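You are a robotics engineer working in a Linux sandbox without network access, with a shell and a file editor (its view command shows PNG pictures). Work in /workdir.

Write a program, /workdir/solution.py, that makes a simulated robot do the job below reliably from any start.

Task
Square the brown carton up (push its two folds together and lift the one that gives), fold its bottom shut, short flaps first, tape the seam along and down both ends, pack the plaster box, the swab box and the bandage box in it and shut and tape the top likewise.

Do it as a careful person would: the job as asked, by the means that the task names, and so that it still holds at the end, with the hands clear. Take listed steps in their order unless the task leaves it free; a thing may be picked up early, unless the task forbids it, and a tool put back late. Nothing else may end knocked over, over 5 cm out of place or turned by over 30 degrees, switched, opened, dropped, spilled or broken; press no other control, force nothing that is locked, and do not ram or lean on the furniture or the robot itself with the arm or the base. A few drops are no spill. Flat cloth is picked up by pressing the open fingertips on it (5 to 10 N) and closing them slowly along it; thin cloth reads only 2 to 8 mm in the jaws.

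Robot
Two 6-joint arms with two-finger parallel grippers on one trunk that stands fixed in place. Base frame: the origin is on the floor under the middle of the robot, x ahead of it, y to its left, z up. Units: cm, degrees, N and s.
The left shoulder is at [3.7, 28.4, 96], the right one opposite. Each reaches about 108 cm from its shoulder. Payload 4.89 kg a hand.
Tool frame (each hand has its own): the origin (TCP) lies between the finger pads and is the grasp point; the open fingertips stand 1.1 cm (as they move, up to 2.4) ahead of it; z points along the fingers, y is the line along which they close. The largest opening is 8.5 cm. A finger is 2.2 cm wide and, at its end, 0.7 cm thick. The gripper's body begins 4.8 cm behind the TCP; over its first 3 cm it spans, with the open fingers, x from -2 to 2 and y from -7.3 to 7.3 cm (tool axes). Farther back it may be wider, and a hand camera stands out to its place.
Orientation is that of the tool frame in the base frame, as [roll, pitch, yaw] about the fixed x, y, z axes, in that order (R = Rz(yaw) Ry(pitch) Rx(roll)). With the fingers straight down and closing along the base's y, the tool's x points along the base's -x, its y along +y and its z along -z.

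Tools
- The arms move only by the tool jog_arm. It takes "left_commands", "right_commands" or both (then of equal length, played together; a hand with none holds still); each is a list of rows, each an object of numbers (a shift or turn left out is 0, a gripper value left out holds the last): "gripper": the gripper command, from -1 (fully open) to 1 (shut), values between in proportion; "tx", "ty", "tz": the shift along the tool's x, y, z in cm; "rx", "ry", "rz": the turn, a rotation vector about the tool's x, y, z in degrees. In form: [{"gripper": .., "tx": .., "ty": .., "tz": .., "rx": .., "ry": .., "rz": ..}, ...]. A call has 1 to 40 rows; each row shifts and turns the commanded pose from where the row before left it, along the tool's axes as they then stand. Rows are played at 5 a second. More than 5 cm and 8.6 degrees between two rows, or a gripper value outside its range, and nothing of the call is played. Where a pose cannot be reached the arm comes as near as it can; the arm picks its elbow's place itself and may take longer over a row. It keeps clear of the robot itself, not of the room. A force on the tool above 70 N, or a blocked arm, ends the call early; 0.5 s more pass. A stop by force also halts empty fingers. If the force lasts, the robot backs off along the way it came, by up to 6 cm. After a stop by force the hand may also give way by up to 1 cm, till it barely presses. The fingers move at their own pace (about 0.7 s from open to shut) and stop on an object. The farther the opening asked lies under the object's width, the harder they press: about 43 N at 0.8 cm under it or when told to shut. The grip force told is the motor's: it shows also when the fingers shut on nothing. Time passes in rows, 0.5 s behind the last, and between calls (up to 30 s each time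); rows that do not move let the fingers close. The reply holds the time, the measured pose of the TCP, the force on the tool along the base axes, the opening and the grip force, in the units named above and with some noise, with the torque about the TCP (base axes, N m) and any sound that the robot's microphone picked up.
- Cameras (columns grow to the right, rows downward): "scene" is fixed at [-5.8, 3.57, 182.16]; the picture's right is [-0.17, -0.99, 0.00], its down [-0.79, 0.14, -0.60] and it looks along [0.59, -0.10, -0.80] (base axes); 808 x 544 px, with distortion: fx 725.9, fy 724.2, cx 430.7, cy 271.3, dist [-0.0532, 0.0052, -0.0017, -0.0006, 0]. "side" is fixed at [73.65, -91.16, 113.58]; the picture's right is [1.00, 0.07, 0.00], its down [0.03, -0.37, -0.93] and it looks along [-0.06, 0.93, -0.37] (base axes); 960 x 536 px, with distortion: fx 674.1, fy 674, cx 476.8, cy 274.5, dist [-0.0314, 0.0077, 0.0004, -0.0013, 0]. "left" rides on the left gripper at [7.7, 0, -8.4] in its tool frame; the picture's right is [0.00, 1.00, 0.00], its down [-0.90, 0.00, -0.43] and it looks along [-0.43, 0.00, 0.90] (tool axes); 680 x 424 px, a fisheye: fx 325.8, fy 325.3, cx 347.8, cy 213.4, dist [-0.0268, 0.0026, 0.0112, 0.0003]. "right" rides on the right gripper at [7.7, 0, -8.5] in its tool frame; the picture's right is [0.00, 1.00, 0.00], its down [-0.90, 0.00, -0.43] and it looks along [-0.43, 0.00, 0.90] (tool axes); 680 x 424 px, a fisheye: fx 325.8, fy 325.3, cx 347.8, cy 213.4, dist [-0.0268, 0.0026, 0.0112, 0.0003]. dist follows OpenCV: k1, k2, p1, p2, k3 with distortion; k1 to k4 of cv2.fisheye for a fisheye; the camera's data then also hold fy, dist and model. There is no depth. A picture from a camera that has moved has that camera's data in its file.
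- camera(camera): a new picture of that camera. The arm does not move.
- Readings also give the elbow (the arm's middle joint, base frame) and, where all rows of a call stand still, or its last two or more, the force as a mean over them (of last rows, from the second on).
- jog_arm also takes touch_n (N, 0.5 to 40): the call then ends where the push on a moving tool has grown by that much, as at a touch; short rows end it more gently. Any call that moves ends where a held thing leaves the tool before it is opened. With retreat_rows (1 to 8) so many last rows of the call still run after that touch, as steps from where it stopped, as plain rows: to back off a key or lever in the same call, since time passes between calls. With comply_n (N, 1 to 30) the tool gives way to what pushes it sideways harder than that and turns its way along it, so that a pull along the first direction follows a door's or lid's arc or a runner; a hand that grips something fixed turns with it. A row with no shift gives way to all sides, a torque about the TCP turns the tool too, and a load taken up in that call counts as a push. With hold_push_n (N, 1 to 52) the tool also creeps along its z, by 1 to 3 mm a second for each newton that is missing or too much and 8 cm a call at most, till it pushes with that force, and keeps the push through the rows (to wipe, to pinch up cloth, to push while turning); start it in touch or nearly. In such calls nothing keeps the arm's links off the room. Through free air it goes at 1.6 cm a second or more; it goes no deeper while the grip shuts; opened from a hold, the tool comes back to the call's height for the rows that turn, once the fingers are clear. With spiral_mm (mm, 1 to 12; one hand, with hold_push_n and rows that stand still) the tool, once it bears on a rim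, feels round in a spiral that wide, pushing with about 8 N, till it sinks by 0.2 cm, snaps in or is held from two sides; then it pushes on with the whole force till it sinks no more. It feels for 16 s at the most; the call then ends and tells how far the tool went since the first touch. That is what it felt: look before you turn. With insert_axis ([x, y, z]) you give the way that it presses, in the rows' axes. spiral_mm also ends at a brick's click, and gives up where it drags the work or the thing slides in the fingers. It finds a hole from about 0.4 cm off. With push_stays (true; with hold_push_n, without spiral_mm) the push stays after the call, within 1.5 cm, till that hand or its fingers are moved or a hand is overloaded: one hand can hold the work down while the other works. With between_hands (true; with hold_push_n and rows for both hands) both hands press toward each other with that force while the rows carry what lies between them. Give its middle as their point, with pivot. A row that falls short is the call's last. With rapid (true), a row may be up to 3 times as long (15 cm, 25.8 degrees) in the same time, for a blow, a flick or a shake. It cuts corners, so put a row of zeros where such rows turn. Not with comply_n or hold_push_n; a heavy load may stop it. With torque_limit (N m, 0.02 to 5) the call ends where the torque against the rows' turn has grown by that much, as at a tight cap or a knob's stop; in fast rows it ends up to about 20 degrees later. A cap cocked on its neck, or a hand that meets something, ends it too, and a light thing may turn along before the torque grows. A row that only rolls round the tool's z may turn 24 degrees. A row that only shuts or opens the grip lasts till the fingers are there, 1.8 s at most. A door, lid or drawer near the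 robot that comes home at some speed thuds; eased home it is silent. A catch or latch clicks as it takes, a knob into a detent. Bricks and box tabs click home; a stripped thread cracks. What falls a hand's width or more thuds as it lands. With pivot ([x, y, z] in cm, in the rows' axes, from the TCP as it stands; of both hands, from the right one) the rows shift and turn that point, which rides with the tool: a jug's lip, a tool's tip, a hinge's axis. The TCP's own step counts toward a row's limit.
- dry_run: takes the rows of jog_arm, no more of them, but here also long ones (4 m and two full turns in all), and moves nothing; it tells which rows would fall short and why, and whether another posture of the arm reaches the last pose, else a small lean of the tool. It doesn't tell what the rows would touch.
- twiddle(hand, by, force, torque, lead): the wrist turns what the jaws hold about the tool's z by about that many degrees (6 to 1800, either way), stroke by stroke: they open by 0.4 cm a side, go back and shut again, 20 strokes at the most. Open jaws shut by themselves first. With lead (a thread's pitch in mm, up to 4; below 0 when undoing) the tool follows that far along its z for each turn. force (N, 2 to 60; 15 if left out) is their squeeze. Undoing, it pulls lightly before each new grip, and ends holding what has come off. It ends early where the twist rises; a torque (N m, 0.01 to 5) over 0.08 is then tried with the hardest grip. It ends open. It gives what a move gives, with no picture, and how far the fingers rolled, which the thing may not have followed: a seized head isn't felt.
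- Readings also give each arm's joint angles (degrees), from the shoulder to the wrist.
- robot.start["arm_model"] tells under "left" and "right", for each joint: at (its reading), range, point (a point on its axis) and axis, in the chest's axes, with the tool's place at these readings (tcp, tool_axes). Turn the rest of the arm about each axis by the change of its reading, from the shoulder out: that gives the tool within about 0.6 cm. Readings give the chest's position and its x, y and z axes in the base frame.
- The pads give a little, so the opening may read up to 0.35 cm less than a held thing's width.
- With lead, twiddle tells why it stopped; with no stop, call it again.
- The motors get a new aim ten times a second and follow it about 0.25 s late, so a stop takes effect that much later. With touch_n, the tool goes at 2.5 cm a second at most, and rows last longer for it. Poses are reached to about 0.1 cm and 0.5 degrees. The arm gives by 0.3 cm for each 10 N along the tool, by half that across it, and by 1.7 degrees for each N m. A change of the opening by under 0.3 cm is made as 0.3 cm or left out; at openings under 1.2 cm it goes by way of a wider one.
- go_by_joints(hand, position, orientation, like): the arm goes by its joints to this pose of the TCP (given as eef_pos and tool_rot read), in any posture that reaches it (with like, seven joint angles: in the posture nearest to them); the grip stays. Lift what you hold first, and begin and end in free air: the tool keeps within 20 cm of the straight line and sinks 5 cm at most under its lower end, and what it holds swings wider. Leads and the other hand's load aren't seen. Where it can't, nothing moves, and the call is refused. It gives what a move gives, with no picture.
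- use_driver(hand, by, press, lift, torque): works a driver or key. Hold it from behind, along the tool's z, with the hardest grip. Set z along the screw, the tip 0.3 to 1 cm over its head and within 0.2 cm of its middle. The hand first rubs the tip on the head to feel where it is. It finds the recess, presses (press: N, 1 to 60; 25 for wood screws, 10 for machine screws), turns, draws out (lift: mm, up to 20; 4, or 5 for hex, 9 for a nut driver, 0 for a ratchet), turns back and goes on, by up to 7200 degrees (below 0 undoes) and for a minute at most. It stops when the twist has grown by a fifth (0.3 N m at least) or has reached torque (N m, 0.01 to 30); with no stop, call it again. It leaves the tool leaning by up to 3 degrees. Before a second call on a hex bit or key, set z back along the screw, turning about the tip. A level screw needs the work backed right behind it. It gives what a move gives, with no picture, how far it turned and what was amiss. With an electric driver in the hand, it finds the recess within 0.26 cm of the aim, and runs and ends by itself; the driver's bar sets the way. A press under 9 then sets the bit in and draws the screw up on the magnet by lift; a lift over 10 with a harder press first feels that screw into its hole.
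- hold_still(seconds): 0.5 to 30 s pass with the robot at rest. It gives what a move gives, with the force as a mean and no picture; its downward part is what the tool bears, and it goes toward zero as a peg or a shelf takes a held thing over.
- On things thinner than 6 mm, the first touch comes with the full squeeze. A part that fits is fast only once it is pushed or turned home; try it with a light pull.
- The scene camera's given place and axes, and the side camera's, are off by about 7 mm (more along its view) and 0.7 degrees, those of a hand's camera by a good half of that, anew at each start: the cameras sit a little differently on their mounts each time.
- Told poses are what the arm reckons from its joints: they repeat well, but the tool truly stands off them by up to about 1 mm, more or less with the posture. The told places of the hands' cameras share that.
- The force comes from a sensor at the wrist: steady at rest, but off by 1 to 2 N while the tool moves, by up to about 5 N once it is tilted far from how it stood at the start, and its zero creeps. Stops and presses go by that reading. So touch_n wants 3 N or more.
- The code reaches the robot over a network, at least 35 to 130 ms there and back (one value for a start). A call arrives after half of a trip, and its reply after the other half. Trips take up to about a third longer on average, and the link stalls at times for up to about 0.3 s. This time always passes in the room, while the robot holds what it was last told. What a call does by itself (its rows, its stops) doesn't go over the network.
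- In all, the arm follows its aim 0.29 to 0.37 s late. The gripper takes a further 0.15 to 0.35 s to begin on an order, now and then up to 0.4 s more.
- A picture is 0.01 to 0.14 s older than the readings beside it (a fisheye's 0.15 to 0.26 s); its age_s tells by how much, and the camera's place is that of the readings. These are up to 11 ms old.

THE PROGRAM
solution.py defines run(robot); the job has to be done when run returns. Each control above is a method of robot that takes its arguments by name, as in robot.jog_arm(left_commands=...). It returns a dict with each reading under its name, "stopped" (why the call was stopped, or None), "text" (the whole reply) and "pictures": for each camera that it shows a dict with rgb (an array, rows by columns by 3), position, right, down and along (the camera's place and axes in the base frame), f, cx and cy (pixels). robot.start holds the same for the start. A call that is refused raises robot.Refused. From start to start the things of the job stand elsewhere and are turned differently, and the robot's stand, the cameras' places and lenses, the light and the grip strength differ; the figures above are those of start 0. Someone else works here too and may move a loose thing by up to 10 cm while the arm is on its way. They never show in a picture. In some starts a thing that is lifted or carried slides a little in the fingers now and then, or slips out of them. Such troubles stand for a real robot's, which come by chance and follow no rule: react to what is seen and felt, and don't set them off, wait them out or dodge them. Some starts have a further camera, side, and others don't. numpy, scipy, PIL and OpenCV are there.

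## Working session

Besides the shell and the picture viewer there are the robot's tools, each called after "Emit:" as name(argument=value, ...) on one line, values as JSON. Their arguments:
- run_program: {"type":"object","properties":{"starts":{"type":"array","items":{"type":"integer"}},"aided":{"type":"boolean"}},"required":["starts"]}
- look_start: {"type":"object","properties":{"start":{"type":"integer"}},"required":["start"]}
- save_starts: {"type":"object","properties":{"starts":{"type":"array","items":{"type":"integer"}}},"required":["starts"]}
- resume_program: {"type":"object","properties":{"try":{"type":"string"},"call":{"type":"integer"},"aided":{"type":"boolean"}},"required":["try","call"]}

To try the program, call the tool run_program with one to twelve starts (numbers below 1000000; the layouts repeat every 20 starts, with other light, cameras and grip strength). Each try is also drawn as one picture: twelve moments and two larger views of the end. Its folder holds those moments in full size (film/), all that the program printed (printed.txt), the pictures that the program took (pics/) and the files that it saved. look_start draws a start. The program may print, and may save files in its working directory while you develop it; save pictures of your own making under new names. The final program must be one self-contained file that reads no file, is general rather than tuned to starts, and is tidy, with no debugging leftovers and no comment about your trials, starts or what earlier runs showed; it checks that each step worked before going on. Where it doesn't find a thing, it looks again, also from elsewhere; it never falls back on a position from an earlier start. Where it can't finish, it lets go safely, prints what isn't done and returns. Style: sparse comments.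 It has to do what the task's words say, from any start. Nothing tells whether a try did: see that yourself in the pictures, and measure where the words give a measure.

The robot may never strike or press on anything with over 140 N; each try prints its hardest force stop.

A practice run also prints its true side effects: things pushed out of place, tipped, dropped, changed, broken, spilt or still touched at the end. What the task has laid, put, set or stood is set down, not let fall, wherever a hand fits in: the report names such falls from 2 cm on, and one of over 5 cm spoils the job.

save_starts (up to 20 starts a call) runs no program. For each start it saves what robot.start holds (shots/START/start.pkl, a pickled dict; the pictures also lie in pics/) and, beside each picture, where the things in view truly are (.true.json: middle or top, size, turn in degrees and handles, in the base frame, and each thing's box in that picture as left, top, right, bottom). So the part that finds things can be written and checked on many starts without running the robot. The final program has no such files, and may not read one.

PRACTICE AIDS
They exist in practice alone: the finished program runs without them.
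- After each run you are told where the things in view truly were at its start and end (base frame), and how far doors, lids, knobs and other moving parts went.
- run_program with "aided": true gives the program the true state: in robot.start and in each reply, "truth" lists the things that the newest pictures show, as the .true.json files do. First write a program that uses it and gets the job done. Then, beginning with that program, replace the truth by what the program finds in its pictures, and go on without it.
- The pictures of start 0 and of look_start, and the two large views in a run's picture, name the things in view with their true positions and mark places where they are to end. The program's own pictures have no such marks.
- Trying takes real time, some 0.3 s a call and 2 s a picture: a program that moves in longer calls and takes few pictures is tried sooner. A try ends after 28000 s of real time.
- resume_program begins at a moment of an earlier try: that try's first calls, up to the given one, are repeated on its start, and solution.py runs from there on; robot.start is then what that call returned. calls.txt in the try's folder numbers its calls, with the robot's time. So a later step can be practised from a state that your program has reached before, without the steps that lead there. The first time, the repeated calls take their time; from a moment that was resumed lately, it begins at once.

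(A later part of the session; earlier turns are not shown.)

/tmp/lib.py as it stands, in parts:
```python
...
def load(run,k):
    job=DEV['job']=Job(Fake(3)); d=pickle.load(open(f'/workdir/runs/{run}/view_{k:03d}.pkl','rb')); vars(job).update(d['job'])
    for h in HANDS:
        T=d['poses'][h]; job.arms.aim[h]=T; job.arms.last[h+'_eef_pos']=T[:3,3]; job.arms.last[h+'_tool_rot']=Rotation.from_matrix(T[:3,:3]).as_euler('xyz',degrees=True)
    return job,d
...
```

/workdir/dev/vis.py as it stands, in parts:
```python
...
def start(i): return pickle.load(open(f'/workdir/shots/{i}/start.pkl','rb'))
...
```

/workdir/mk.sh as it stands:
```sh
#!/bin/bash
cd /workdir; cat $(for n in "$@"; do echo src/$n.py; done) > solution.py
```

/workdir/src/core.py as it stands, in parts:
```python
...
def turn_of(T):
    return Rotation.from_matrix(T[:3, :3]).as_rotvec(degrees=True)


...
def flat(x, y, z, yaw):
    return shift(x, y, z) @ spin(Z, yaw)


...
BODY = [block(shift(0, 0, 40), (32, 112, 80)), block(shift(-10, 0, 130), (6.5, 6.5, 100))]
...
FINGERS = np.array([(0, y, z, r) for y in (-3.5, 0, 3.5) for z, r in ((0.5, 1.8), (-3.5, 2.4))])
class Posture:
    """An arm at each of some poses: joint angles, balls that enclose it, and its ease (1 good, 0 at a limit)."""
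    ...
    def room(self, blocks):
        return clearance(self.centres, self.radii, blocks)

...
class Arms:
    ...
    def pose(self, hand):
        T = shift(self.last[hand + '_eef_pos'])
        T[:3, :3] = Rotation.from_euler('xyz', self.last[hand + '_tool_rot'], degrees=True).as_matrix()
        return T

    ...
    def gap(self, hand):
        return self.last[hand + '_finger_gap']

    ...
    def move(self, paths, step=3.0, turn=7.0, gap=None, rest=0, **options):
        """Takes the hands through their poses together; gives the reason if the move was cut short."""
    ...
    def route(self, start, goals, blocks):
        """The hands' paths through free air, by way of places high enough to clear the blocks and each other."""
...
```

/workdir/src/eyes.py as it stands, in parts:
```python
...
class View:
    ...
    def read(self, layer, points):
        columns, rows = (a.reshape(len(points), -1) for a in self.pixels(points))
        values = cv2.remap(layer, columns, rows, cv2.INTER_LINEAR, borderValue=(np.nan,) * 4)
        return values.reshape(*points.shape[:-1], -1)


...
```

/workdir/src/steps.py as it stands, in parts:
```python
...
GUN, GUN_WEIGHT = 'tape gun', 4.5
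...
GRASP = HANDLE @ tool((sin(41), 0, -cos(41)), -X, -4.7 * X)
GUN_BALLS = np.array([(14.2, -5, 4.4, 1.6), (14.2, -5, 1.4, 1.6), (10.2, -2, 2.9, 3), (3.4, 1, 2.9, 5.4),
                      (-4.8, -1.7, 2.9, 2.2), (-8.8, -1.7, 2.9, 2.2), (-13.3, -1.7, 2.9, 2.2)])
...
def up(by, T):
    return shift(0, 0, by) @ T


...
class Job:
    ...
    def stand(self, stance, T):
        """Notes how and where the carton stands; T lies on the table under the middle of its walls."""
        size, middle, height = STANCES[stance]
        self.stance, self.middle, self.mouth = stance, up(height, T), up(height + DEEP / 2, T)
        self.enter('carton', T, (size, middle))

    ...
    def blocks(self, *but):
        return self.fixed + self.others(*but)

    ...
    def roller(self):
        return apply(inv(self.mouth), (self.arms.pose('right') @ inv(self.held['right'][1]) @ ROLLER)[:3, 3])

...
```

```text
truly, at the start (base frame, cm): brown carton middle [73.1, -19.6, 72.2], turned -39.0 degrees; plaster box middle [44.0, 1.6, 73.6], turned -109.0 degrees; brown carton inside top [70.5, -22.9, 79.8], turned -39.0 degrees; swab box middle [52.5, 8.1, 73.9], turned -39.0 degrees; bandage box middle [61.9, 16.1, 73.8], turned -72.0 degrees; brown carton left bottom flap middle [65.2, -23.9, 72.8], turned to 0.0 degrees (shut 90.0, open 0.0); brown carton front bottom flap middle [67.7, -26.4, 72.2], turned to 0.0 degrees (shut 90.0, open 0.0); brown carton back bottom flap middle [79.4, -35.7, 73.1], turned to 0.0 degrees (shut 90.0, open 0.0); brown carton left wall middle [70.4, -17.4, 72.8], turned to 2.0 degrees (shut 90.0, open 0.0); brown carton right bottom flap middle [82.4, -37.6, 72.4], turned to -0.0 degrees (shut 90.0, open 0.0); carton leaflet middle [89.5, 1.9,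 85.3], turned -45.0 degrees; brown carton back wall middle [84.8, -29.0, 73.1], turned to 178.0 degrees (shut 90.0, open 0.0); brown carton right wall middle [87.6, -31.2, 72.4], turned to 2.0 degrees (shut 90.0, open 0.0); brown carton left top flap middle [75.5, -11.0, 72.8], turned to 0.0 degrees (shut 90.0, open 0.0); brown carton front top flap middle [78.5, -12.9, 72.2], turned to 0.0 degrees (shut 90.0, open 0.0)
truly, at the end (base frame, cm): brown carton middle [67.0, -7.0, 77.0], turned -48.0 degrees; plaster box middle [64.5, -16.3, 74.3], turned -48.0 degrees; brown carton inside top [61.3, -12.2, 72.8], turned -48.0 degrees; swab box middle [58.1, -9.0, 74.6], turned 133.0 degrees; bandage box middle [64.2, -15.9, 77.7], turned -47.0 degrees; brown carton right top flap middle [66.3, -17.9, 81.4], turned to 90.0 degrees (shut 90.0, open 0.0); brown carton left top flap middle [56.6, -6.8, 81.4], turned to 90.0 degrees (shut 90.0, open 0.0); brown carton right wall middle [69.0, -20.7, 77.0], turned to 87.7 degrees (shut 90.0, open 0.0); brown carton left wall middle [53.9, -4.1, 77.0], turned to 87.7 degrees (shut 90.0, open 0.0); brown carton back top flap middle [58.8, -15.2, 81.8], turned to 90.1 degrees (shut 90.0, open 0.0); brown carton front top flap middle [64.1, -9.6, 81.8], turned to 90.3 degrees (shut 90.0, open 0.0); brown carton right bottom flap middle [66.3, -17.9, 72.5], turned to 89.7 degrees (shut 90.0, open 0.0); brown carton left bottom flap middle [56.6, -6.8, 72.5], turned to 89.7 degrees (shut 90.0, open 0.0); brown carton back wall middle [56.0, -17.8, 77.0], turned to 92.3 degrees (shut 90.0, open 0.0); brown carton back bottom flap middle [58.8, -15.2, 72.2], turned to 90.0 degrees (shut 90.0, open 0.0); brown carton front bottom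 flap middle [64.1, -9.6, 72.2], turned to 90.0 degrees (shut 90.0, open 0.0)
truly, parts that move: brown carton left bottom flap turns from 90 (shut) to 0 (open) degrees: 0 at the start, 0 to 100.8 on the way, 89.7 at the end; brown carton front bottom flap turns from 90 (shut) to 0 (open) degrees: 0 at the start, -1.4 to 90.8 on the way, 90 at the end; brown carton back bottom flap turns from 90 (shut) to 0 (open) degrees: 0 at the start, -1.5 to 90.3 on the way, 90 at the end; brown carton left wall turns from 90 (shut) to 0 (open) degrees: 2 at the start, 2 to 134.9 on the way, 87.7 at the end; brown carton right bottom flap turns from 90 (shut) to 0 (open) degrees: -0 at the start, -0 to 98 on the way, 89.7 at the end; brown carton back wall turns from 90 (shut) to 0 (open) degrees: 178 at the start, 45.1 to 178 on the way, 92.3 at the end; brown carton right wall turns from 90 (shut) to 0 (open) degrees: 2 at the start, 2 to 134.9 on the way, 87.7 at the end; brown carton left top flap turns from 90 (shut) to 0 (open) degrees: 0 at the start, 0 to 97 on the way, 90 at the end
The carton is packed, and taped at both ends.
```

```bash
cd /workdir; tail -32 runs/065_start403/calls.txt | tr '\n' ';'; echo; ls runs/065_start403/pics | grep png | tail -8 | tr '\n' ' '; ls runs/065_start403/ runs/065_start403/film; ls runs/065_start404/pics | grep png | tail -5 | tr '\n' ' '; cat /tmp/b369.py | head -30
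```

```text
78 230.7 s jog_arm;79 230.7 s camera;80 232.7 s jog_arm;81 235.2 s jog_arm;82 237.1 s jog_arm;83 240.3 s jog_arm;84 242.5 s jog_arm;85 244.2 s jog_arm;86 245.1 s jog_arm;87 245.9 s jog_arm;88 249.6 s jog_arm;89 251.2 s jog_arm;90 253.1 s jog_arm;91 260.7 s jog_arm;92 263.9 s jog_arm;93 266.3 s jog_arm;94 267.9 s jog_arm;95 270.4 s jog_arm;96 273.0 s jog_arm;97 276.4 s jog_arm;98 281.3 s jog_arm;99 282.1 s jog_arm;100 283.0 s jog_arm;101 283.8 s jog_arm;102 284.7 s jog_arm;103 285.5 s jog_arm;104 286.4 s jog_arm;105 287.2 s jog_arm;106 289.2 s jog_arm;107 294.3 s jog_arm;108 296.5 s jog_arm;109 298.4 s jog_arm;
059_left.png 060_right.png 076_right.png 077_left.png 080_right.png 093_right.png 095_right.png 103_left.png runs/065_start403/:
calls.txt
film
film.png
pics
printed.txt
solution.py

runs/065_start403/film:
00_0s.png
01_25s.png
02_44s.png
03_63s.png
04_86s.png
05_113s.png
06_146s.png
07_165s.png
08_195s.png
09_231s.png
10_261s.png
11_298s.png
198_left.png 201_left.png 208_left.png 209_right.png 211_left.png exec(open('/tmp/lib.py').read())
import json
def pic(path):
    d=json.load(open(path.replace('.png','.json'))); d['rgb']=cv2.imread(path)[:,:,::-1].copy(); return d
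R='/workdir/runs/061_start369/pics/'
job=DEV['job']=Job(Fake(9))
L=pickle.load(open('/workdir/dev/leaflets.pkl','rb'))[9]
vs=[View(pic(R+'002_left.png')),View(pic(R+'003_right.png'))]
cast=np.median(vs[1].tone[~vs[1].hidden],axis=0)[1:]-np.float32(TABLE_TINT)
job.furnish(settle_leaflet(vs,L,3)[0]); job.edge=find_edge(vs,job.table)
def V(n):
    p=pic(R+f'{n}_right.png'); v=View(p); v.tone[...,1:]-=cast
    C=np.eye(4); C[:3,:3]=np.column_stack([p['right'],p['down'],p['along']]); C[:3,3]=p['position']
    K=np.eye(4); K[:3,:3]=np.column_stack([(0,1,0),unit((-.9,0,-.43)),unit((-.43,0,.9))]); K[:3,3]=(7.7,0,-8.5)
    v.T=C@inv(K); y,z=4.25,tip(8.5)
    f=[(0,s*(y+a),z-b,r) for s in (-1,1) for a,b,r in ((0.4, 0.8, 1.4), (0.6, 2.3, 1.5), (0.9, 4, 1.9), (1.2, 6, 2.5))]
    po=Posture('right',[v.T],(f,)); v.hide(po.centres[0],po.radii); v.bgr=p['rgb'][:,:,::-1].copy(); return v
if __name__=='__main__':
  out={}
  for ns in ((144,146,148),(158,160,162),(180,182,184),(207,209,211),(247,250,252),(336,338,340),(385,387,389),(521,523,525),(552,554,556),(578,580)):
    views=[V(n) for n in ns]; G,s=find_fallen_gun(views,job.table[2,3],job.on_table)
    if G is None: print(ns,None); continue
    D=inv(job.table)@G; out[ns]=G
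    print(ns,round(float(s),2),D[:3,3].round(1),Rotation.from_matrix(D[:3,:3]).as_euler('xyz',degrees=True).round(),'handle',apply(D,(-9,-1.7,2.9)).round(1))
  pickle.dump(out,open('/tmp/g369.pkl','wb'))
```

View /workdir/runs/065_start403/film.png

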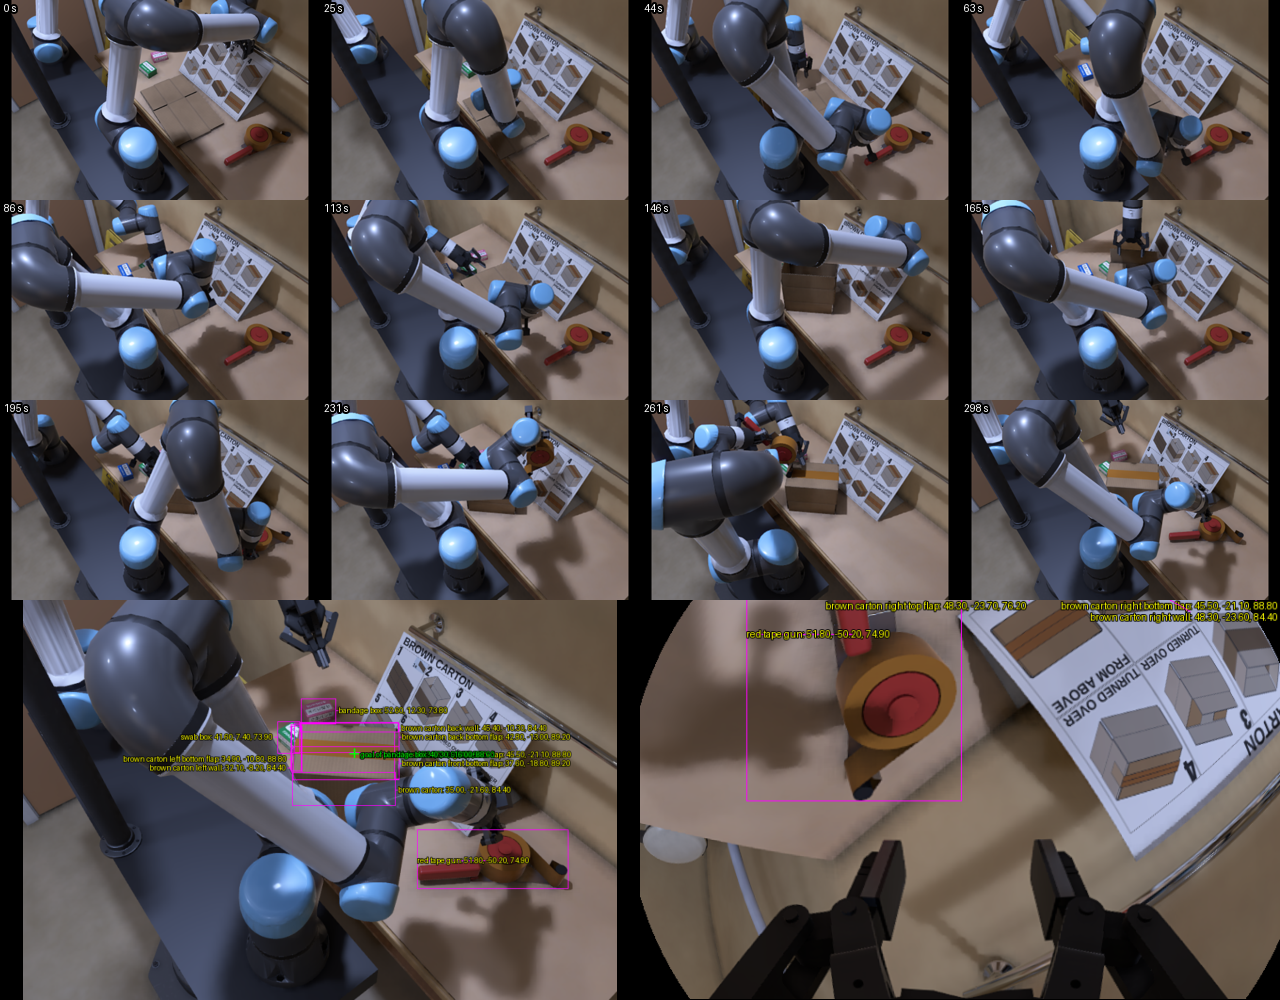

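View /workdir/runs/065_start404/film.png

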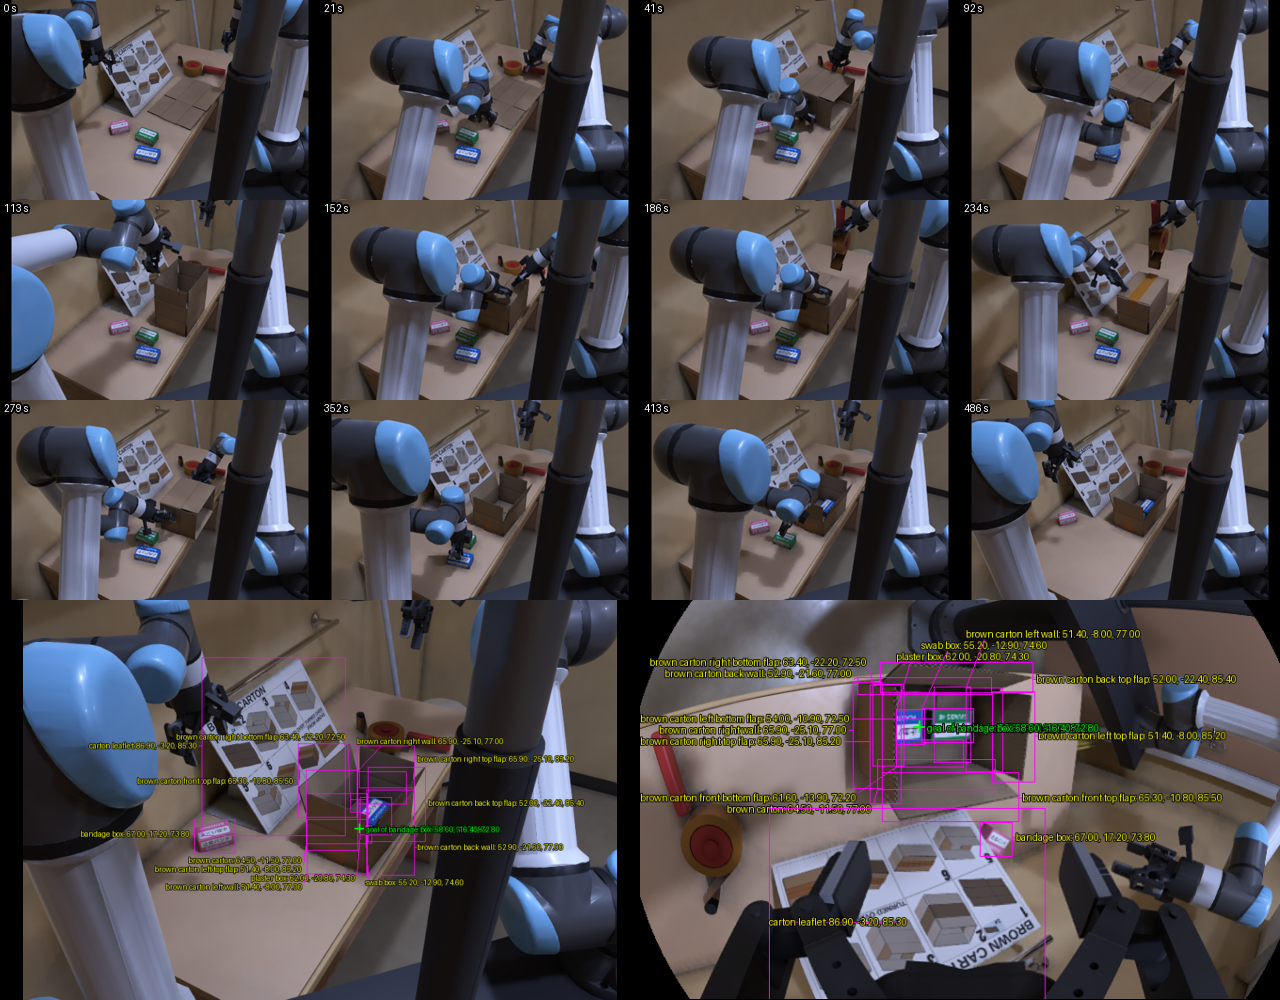

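```bash
cd /workdir; grep -n "dry_run" src/t*.py | head; grep -l "would" runs/04[89]*/log.txt runs/05[01]*/log.txt 2>/dev/null | head -5; grep -h "^short" runs/0[56]*/log.txt | cut -c1-220 | sort | uniq -c | sort -rn | head -12; cat src/t0.py; cat src/t9.py; python3 - <<'EOF'
import json
for n in ('095_right','103_left'):
    d=json.load(open(f'/workdir/runs/065_start403/pics/{n}.json')); print(n,d['position'])
EOF
```

```text
src/t7.py:23:            text = robot.dry_run(right_commands=rows)['text']
src/t9.py:11:        out.append((i, h, T, robot.dry_run(**{h + '_commands': rows})['text']))
      1 short time: 680.4
      1 short time: 287.5
      1 short time: 286.4
      1 short time: 285.2
      1 short time: 282.9
      1 short time: 281.7
      1 short time: 280.6
      1 short time: 1616.1
      1 short time: 1544.9
      1 short time: 1473.9


def restore(robot, path):
    import pickle
    job = DEV['job'] = Job(robot)
    vars(job).update(pickle.load(open(path, 'rb'))['job'])
    for h in job.held:
        job.arms.holding.add(h)
    return job


def run(robot):
    import pickle
    arms, out = Arms(robot), []
    for i, h, T in pickle.load(open('/workdir/dev/probe_poses.pkl', 'rb')):
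        rows, A = [], arms.pose(h)
        for B in [*swing(h, A, up(12, T), 8), up(6, T), T]:
            D = inv(A) @ B; A = B
            rows.append(dict(zip(('tx', 'ty', 'tz', 'rx', 'ry', 'rz'), map(float, [*D[:3, 3], *turn_of(D)]))))
        out.append((i, h, T, robot.dry_run(**{h + '_commands': rows})['text']))
    pickle.dump(out, open('probe.pkl', 'wb'))
095_right [35.54, -56.66, 85.12]
103_left [28.87, -4.09, 93.02]
```

```bash
cd /workdir; cat > src/t12.py <<'EOF'


def run(robot):
    import pickle
    job = DEV['job'] = Job(robot); arms = job.arms
    vars(job).update(pickle.load(open('/workdir/runs/064_start183/view_018.pkl', 'rb'))['job'])
    job.homes[GUN] = job.places[GUN]
    job.stand('capped', flat(40.2, -15.95, job.table[2, 3], -44))
    del job.loose[GUN]; job.held['right'] = GUN, GRASP, arms.gap('right'); arms.holding.add('right'); arms.load['right'] = (GUN_BALLS,)
    print(robot.start['text'][:900])
    print('roller', job.roller(), 'q', Posture('right', [arms.pose('right')]).q.round())
    pickle.dump(({k: v for k, v in vars(job).items() if k != 'arms'}, arms.aim), open('state.pkl', 'wb'))
    worst, paths = arms.route(arms.aim, {'right': up(5, job.homes[GUN] @ GRASP)}, job.blocks())
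    P = Posture('right', paths['right'], (FINGERS, GUN_BALLS))
    print(worst, np.column_stack([P.q.round(), P.ease.round(2), P.room(job.blocks()).round(1), P.room(BODY).round(1)]))
    rows, A = [], arms.pose('right')
    for B in paths['right']:
        D = inv(A) @ B; A = B
        rows.append(dict(zip(('tx', 'ty', 'tz', 'rx', 'ry', 'rz'), map(float, [*D[:3, 3], *turn_of(D)]))))
    r = robot.dry_run(right_commands=rows); print({k: v for k, v in r.items() if k != 'pictures'})
    r = robot.dry_run(right_commands=[{'tz': -1}]); print(r['text'])
    print(arms.move({'right': paths['right']}, step=4, turn=8.3), arms.last['text'])
EOF
./mk.sh core eyes steps dev t12
```

```text
(no output)
```

Emit:
resume_program(try="065_start403", call=97)

```text
start 403: the program ran to its end; ended at 283 s after 3 calls; force stops 0; side effects: carton back bottom is still touched; carton gun is still touched; picture: runs/066_start403/film.png
truly, at the start (base frame, cm): brown carton middle [40.9, -14.1, 72.2], turned -99.0 degrees; plaster box middle [31.5, 13.5, 73.6], turned -103.0 degrees; brown carton inside top [36.8, -13.4, 79.8], turned -99.0 degrees; swab box middle [41.6, 7.4, 73.9], turned -87.0 degrees; bandage box middle [52.6, 12.3, 73.8], turned 164.0 degrees; carton leaflet middle [64.5, -23.2, 85.3], turned -90.0 degrees; brown carton back top flap middle [47.1, -30.2, 73.1], turned to 0.0 degrees (shut 90.0, open 0.0); brown carton right top flap middle [46.2, -33.6, 72.4], turned to -0.0 degrees (shut 90.0, open 0.0); brown carton front top flap middle [49.5, -15.4, 72.2], turned to 0.0 degrees (shut 90.0, open 0.0); brown carton left top flap middle [49.6, -11.9, 72.8], turned to 0.0 degrees (shut 90.0, open 0.0); brown carton back wall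 middle [38.6, -28.9, 73.1], turned to 178.0 degrees (shut 90.0, open 0.0); brown carton right wall middle [38.1, -32.4, 72.4], turned to 2.0 degrees (shut 90.0, open 0.0); red tape gun middle [50.3, -56.7, 74.9], turned -9.0 degrees; brown carton left wall middle [41.5, -10.6, 72.8], turned to 2.0 degrees (shut 90.0, open 0.0); brown carton back bottom flap middle [30.1, -27.6, 73.1], turned to 0.0 degrees (shut 90.0, open 0.0); brown carton right bottom flap middle [29.9, -31.1, 72.4], turned to -0.0 degrees (shut 90.0, open 0.0)
truly, at the end (base frame, cm): brown carton middle [35.1, -21.6, 84.4], turned -44.0 degrees; plaster box middle [31.5, 13.5, 73.6], turned -103.0 degrees; brown carton inside top [40.4, -16.0, 88.6], turned -44.0 degrees; swab box middle [41.6, 7.4, 73.9], turned -87.0 degrees; bandage box middle [52.6, 12.3, 73.8], turned 164.0 degrees; brown carton back bottom flap middle [42.9, -13.0, 89.2], turned to 90.3 degrees (shut 90.0, open 0.0); brown carton left bottom flap middle [35.0, -10.8, 88.8], turned to 90.0 degrees (shut 90.0, open 0.0); red tape gun middle [52.3, -57.8, 79.3], turned 0.0 degrees; brown carton back wall middle [45.5, -10.3, 84.4], turned to 89.0 degrees (shut 90.0, open 0.0); brown carton left wall middle [32.2, -8.2, 84.4], turned to 91.0 degrees (shut 90.0, open 0.0); brown carton front bottom flap middle [37.7, -18.8, 89.2], turned to 90.2 degrees (shut 90.0, open 0.0); brown carton right bottom flap middle [45.5, -21.1, 88.8], turned to 90.0 degrees (shut 90.0, open 0.0); brown carton back top flap middle [45.4, -10.4, 75.8], turned to 2.8 degrees (shut 90.0, open 0.0); brown carton left top flap middle [32.2, -8.2, 76.1], turned to 0.0 degrees (shut 90.0, open 0.0); brown carton right wall middle [48.4, -23.7, 84.4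], turned to 91.0 degrees (shut 90.0, open 0.0); brown carton front top flap middle [35.1, -21.5, 75.8], turned to 0.4 degrees (shut 90.0, open 0.0)
truly, parts that move: brown carton back top flap turns from 90 (shut) to 0 (open) degrees: 0 at the start, 0 to 2.9 on the way, 2.8 at the end; brown carton right top flap turns from 90 (shut) to 0 (open) degrees: -0 at the start, -0 to -0 on the way, -0 at the end; brown carton front top flap turns from 90 (shut) to 0 (open) degrees: 0 at the start, 0 to 2.5 on the way, 0.4 at the end; brown carton left top flap turns from 90 (shut) to 0 (open) degrees: 0 at the start, 0 to 0 on the way, 0 at the end; brown carton back wall turns from 90 (shut) to 0 (open) degrees: 178 at the start, 45.7 to 178 on the way, 89 at the end; brown carton right wall turns from 90 (shut) to 0 (open) degrees: 2 at the start, 2 to 134.3 on the way, 91 at the end; brown carton left wall turns from 90 (shut) to 0 (open) degrees: 2 at the start, 2 to 134.3 on the way, 91 at the end; brown carton back bottom flap turns from 90 (shut) to 0 (open) degrees: 0 at the start, -1.8 to 90.3 on the way, 90.3 at the end
0.1, 0.0, 132.2, 139.1, 58.8, 130.5]
right_elbow: [-14.89, -37.61, 132.79]
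right joints allow a turn about the tool's z of: [40.0, -300.0]
chest position: [-0.0, -0.01, 95.99]
chest axes: [[1.0, 0.0, 0.0001], [0.0, 1.0, 0.0], [-0.0001, 0.0, 1.0]]
roller [10.28 -1.1   5.77] q [[-10. -30. 132. 139.  59. 130.]]
-0.25311047389097174 [[-10.   -30.   132.   139.    59.   130.     0.8    3.8   15.4 ]
 [-10.   -30.   132.   139.    59.   130.     0.8    3.8   15.4 ]
 [-10.   -30.   132.   139.    59.   130.     0.8    3.8   15.4 ]
 [-15.   -31.   136.   140.    58.   114.     0.7    3.5   13.6 ]
 [-21.   -32.   140.   141.    57.    98.     0.62   7.9   12.  ]
 [-26.   -31.   143.   143.    56.    81.     0.57   7.7   10.8 ]
 [-31.   -30.   146.   145.    55.    65.     0.54   5.3   10.2 ]
 [-36.   -27.   149.   149.    55.    49.     0.54   4.2   11.  ]
 [-40.   -23.   152.   155.    55.    33.     0.57   4.8   13.7 ]
 [-44.   -17.   154.   162.    55.    18.     0.62   4.5   18.1 ]
 [-48.    -9.   156.   170.    55.     3.     0.69   3.9   18.4 ]
 [-51.     0.   156.   180.    55.   -11.     0.66   4.    18.1 ]
 [-54.    10.   156.   190.    55.   -25.     0.71   4.6   15.3 ]
 [-57.    20.   155.   199.    55.   -38.     1.01   5.7   12.5 ]
 [-59.    29.   153.   206.    56.   -51.     1.18   2.5    9.7 ]
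 [-59.    29.   153.   206.    56.   -51.     1.18   2.5    9.7 ]
 [-59.    29.   153.   206.    56.   -51.     1.18   2.5    9.7 ]
 [-59.    29.   153.   206.    56.   -51.     1.18   2.5    9.7 ]]
{'stopped': None, 'text': 'every row is in reach', 'every row is in reach': ''}
every row is in reach
None time: 283.4
left_eef_pos: [40.46, -7.64, 91.75]
left_tool_rot: [167.9, 41.5, 67.9]
left_ft_force: [1.8, -3.9, 19.2]
left_mean force: [1.56, -2.84, 19.94]
left_still pressing with: 20
left_ft_torque: [-0.1, 0.04, -0.06]
left_finger_gap: 0.0
left_grasp_force: 13.1
left_joint angles: [27.0, 17.5, 0.0, 123.5, 160.7, 51.1, -73.6]
left_elbow: [17.1, 35.59, 136.5]
right_eef_pos: [47.81, -59.51, 79.67]
right_tool_rot: [180.0, 40.3, 180.0]
right_ft_force: [1.9, -0.5, -2.7]
right_mean force: [1.68, -0.6, -2.87]
right_ft_torque: [-0.07, 0.67, -0.02]
right_finger_gap: 2.2
right_grasp_force: 23.1
right_joint angles: [-59.0, 28.6, 0.0, 152.9, 205.1, 56.3, -51.7]
right_elbow: [17.09, -59.1, 133.3]
right joints allow a turn about the tool's z of: [220.0, -120.0]
chest position: [-0.01, -0.02, 95.99]
chest axes: [[1.0, 0.0, 0.0001], [0.0, 1.0, 0.0001], [-0.0001, -0.0001, 1.0]]
```

```bash
cd /workdir; python3 - <<'EOF'
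s=open('src/t12.py').read()
s=s.replace("print(robot.start['text'][:900])","print(robot.start['text'][:330], re.findall('right_joint.*', robot.start['text']))")
s=s.replace("    print(worst, np.col","    print(worst, (lambda a: a[::3])(np.col").replace("P.room(BODY).round(1)]))","P.room(BODY).round(1)])))")
s=s.replace("arms.last['text'])","arms.last['text'][:300])")
open('src/t12.py','w').write(s)
EOF
./mk.sh core eyes steps dev t12
```

```text
(no output)
```

Emit:
resume_program(try="065_start403", call=99)

```text
start 403: the program ran to its end; ended at 287 s after 3 calls; force stops 0; side effects: carton back bottom is still touched; carton gun is still touched; picture: runs/067_start403/film.png
truly, at the start (base frame, cm): brown carton middle [40.9, -14.1, 72.2], turned -99.0 degrees; plaster box middle [31.5, 13.5, 73.6], turned -103.0 degrees; brown carton inside top [36.8, -13.4, 79.8], turned -99.0 degrees; swab box middle [41.6, 7.4, 73.9], turned -87.0 degrees; bandage box middle [52.6, 12.3, 73.8], turned 164.0 degrees; carton leaflet middle [64.5, -23.2, 85.3], turned -90.0 degrees; brown carton back top flap middle [47.1, -30.2, 73.1], turned to 0.0 degrees (shut 90.0, open 0.0); brown carton right top flap middle [46.2, -33.6, 72.4], turned to -0.0 degrees (shut 90.0, open 0.0); brown carton front top flap middle [49.5, -15.4, 72.2], turned to 0.0 degrees (shut 90.0, open 0.0); brown carton left top flap middle [49.6, -11.9, 72.8], turned to 0.0 degrees (shut 90.0, open 0.0); brown carton back wall middle [38.6, -28.9, 73.1], turned to 178.0 degrees (shut 90.0, open 0.0); brown carton right wall middle [38.1, -32.4, 72.4], turned to 2.0 degrees (shut 90.0, open 0.0); red tape gun middle [50.3, -56.7, 74.9], turned -9.0 degrees; brown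 carton left wall middle [41.5, -10.6, 72.8], turned to 2.0 degrees (shut 90.0, open 0.0); brown carton back bottom flap middle [30.1, -27.6, 73.1], turned to 0.0 degrees (shut 90.0, open 0.0); brown carton right bottom flap middle [29.9, -31.1, 72.4], turned to -0.0 degrees (shut 90.0, open 0.0)
truly, at the end (base frame, cm): brown carton middle [35.1, -21.6, 84.4], turned -44.0 degrees; plaster box middle [31.5, 13.5, 73.6], turned -103.0 degrees; brown carton inside top [40.4, -16.0, 88.6], turned -44.0 degrees; swab box middle [41.6, 7.4, 73.9], turned -87.0 degrees; bandage box middle [52.6, 12.3, 73.8], turned 164.0 degrees; brown carton back bottom flap middle [42.9, -13.0, 89.2], turned to 90.3 degrees (shut 90.0, open 0.0); brown carton left bottom flap middle [35.0, -10.8, 88.8], turned to 90.0 degrees (shut 90.0, open 0.0); red tape gun middle [52.4, -57.9, 79.5], turned -1.0 degrees; brown carton back wall middle [45.5, -10.3, 84.4], turned to 89.0 degrees (shut 90.0, open 0.0); brown carton left wall middle [32.2, -8.2, 84.4], turned to 91.0 degrees (shut 90.0, open 0.0); brown carton front bottom flap middle [37.7, -18.8, 89.2], turned to 90.2 degrees (shut 90.0, open 0.0); brown carton right bottom flap middle [45.5, -21.1, 88.8], turned to 90.0 degrees (shut 90.0, open 0.0); brown carton back top flap middle [45.4, -10.4, 75.8], turned to 2.8 degrees (shut 90.0, open 0.0); brown carton left top flap middle [32.2, -8.2, 76.1], turned to 0.0 degrees (shut 90.0, open 0.0); brown carton right wall middle [48.4, -23.7, 84.4], turned to 91.0 degrees (shut 90.0, open 0.0); brown carton front top flap middle [35.1, -21.5, 75.8], turned to 0.4 degrees (shut 90.0, open 0.0)
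truly, parts that move: brown carton back top flap turns from 90 (shut) to 0 (open) degrees: 0 at the start, 0 to 2.8 on the way, 2.8 at the end; brown carton right top flap turns from 90 (shut) to 0 (open) degrees: -0 at the start, -0 to -0 on the way, -0 at the end; brown carton front top flap turns from 90 (shut) to 0 (open) degrees: 0 at the start, 0 to 0.4 on the way, 0.4 at the end; brown carton left top flap turns from 90 (shut) to 0 (open) degrees: 0 at the start, 0 to 0 on the way, 0 at the end; brown carton back wall turns from 90 (shut) to 0 (open) degrees: 178 at the start, 89 to 178 on the way, 89 at the end; brown carton right wall turns from 90 (shut) to 0 (open) degrees: 2 at the start, 2 to 91 on the way, 91 at the end; brown carton left wall turns from 90 (shut) to 0 (open) degrees: 2 at the start, 2 to 91 on the way, 91 at the end; brown carton back bottom flap turns from 90 (shut) to 0 (open) degrees: 0 at the start, 0 to 90.3 on the way, 90.3 at the end
time: 282.1
left_eef_pos: [40.46, -7.64, 91.75]
left_tool_rot: [167.9, 41.5, 67.8]
left_ft_force: [1.4, -3.1, 19.9]
left_still pressing with: 20
left_ft_torque: [-0.07, 0.01, -0.02]
left_finger_gap: 0.0
left_grasp_force: 13.2
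left_joint angles: [27.0, 17.5, 0.0, 123.5, 160.7, 51.0, -73.5]
left_elbow: [17.1, 35.59, 136.5]
right_e ['right_joint angles: [-49.2, 4.6, 0.0, 159.1, 193.3, 57.6, -2.7]']
roller [ 47.71 -16.55  -4.3 ] q [[-49.   5. 159. 193.  57.  -3.]]
0.0 [[-49.     5.   159.   193.    57.    -3.    -0.02   4.3   16.3 ]
 [-50.     7.   159.   195.    57.    -7.     0.03   4.4   15.7 ]
 [-53.    14.   158.   199.    57.   -20.     0.28   4.8   14.1 ]
 [-56.    20.   156.   202.    56.   -32.     0.66   5.5   12.4 ]
 [-58.    25.   154.   205.    56.   -44.     1.07   4.1   10.7 ]
 [-59.    29.   153.   206.    56.   -51.     1.18   2.5    9.7 ]]
{'stopped': None, 'text': 'every row is in reach', 'every row is in reach': ''}
right hand would fall short: row 1 (row 1: the arm would meet the robot's body; short by 1.0 cm and 0.0 degrees; no clear posture reaches the last pose from here; it does with the tool turned by [-9.0, 9.0, -8.0] degrees about the base axes)
None time: 286.5
left_eef_pos: [40.46, -7.64, 91.75]
left_tool_rot: [168.0, 41.5, 67.9]
left_ft_force: [1.7, -3.0, 19.7]
left_mean force: [1.49, -2.94, 20.04]
left_still pressing with: 20
left_ft_torque: [-0.11, 0.06, -0.06]
left_finger_gap: 0.0
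left_grasp_force: 13.1
left_joint angles: [27.0, 17.5, 0.0,
```

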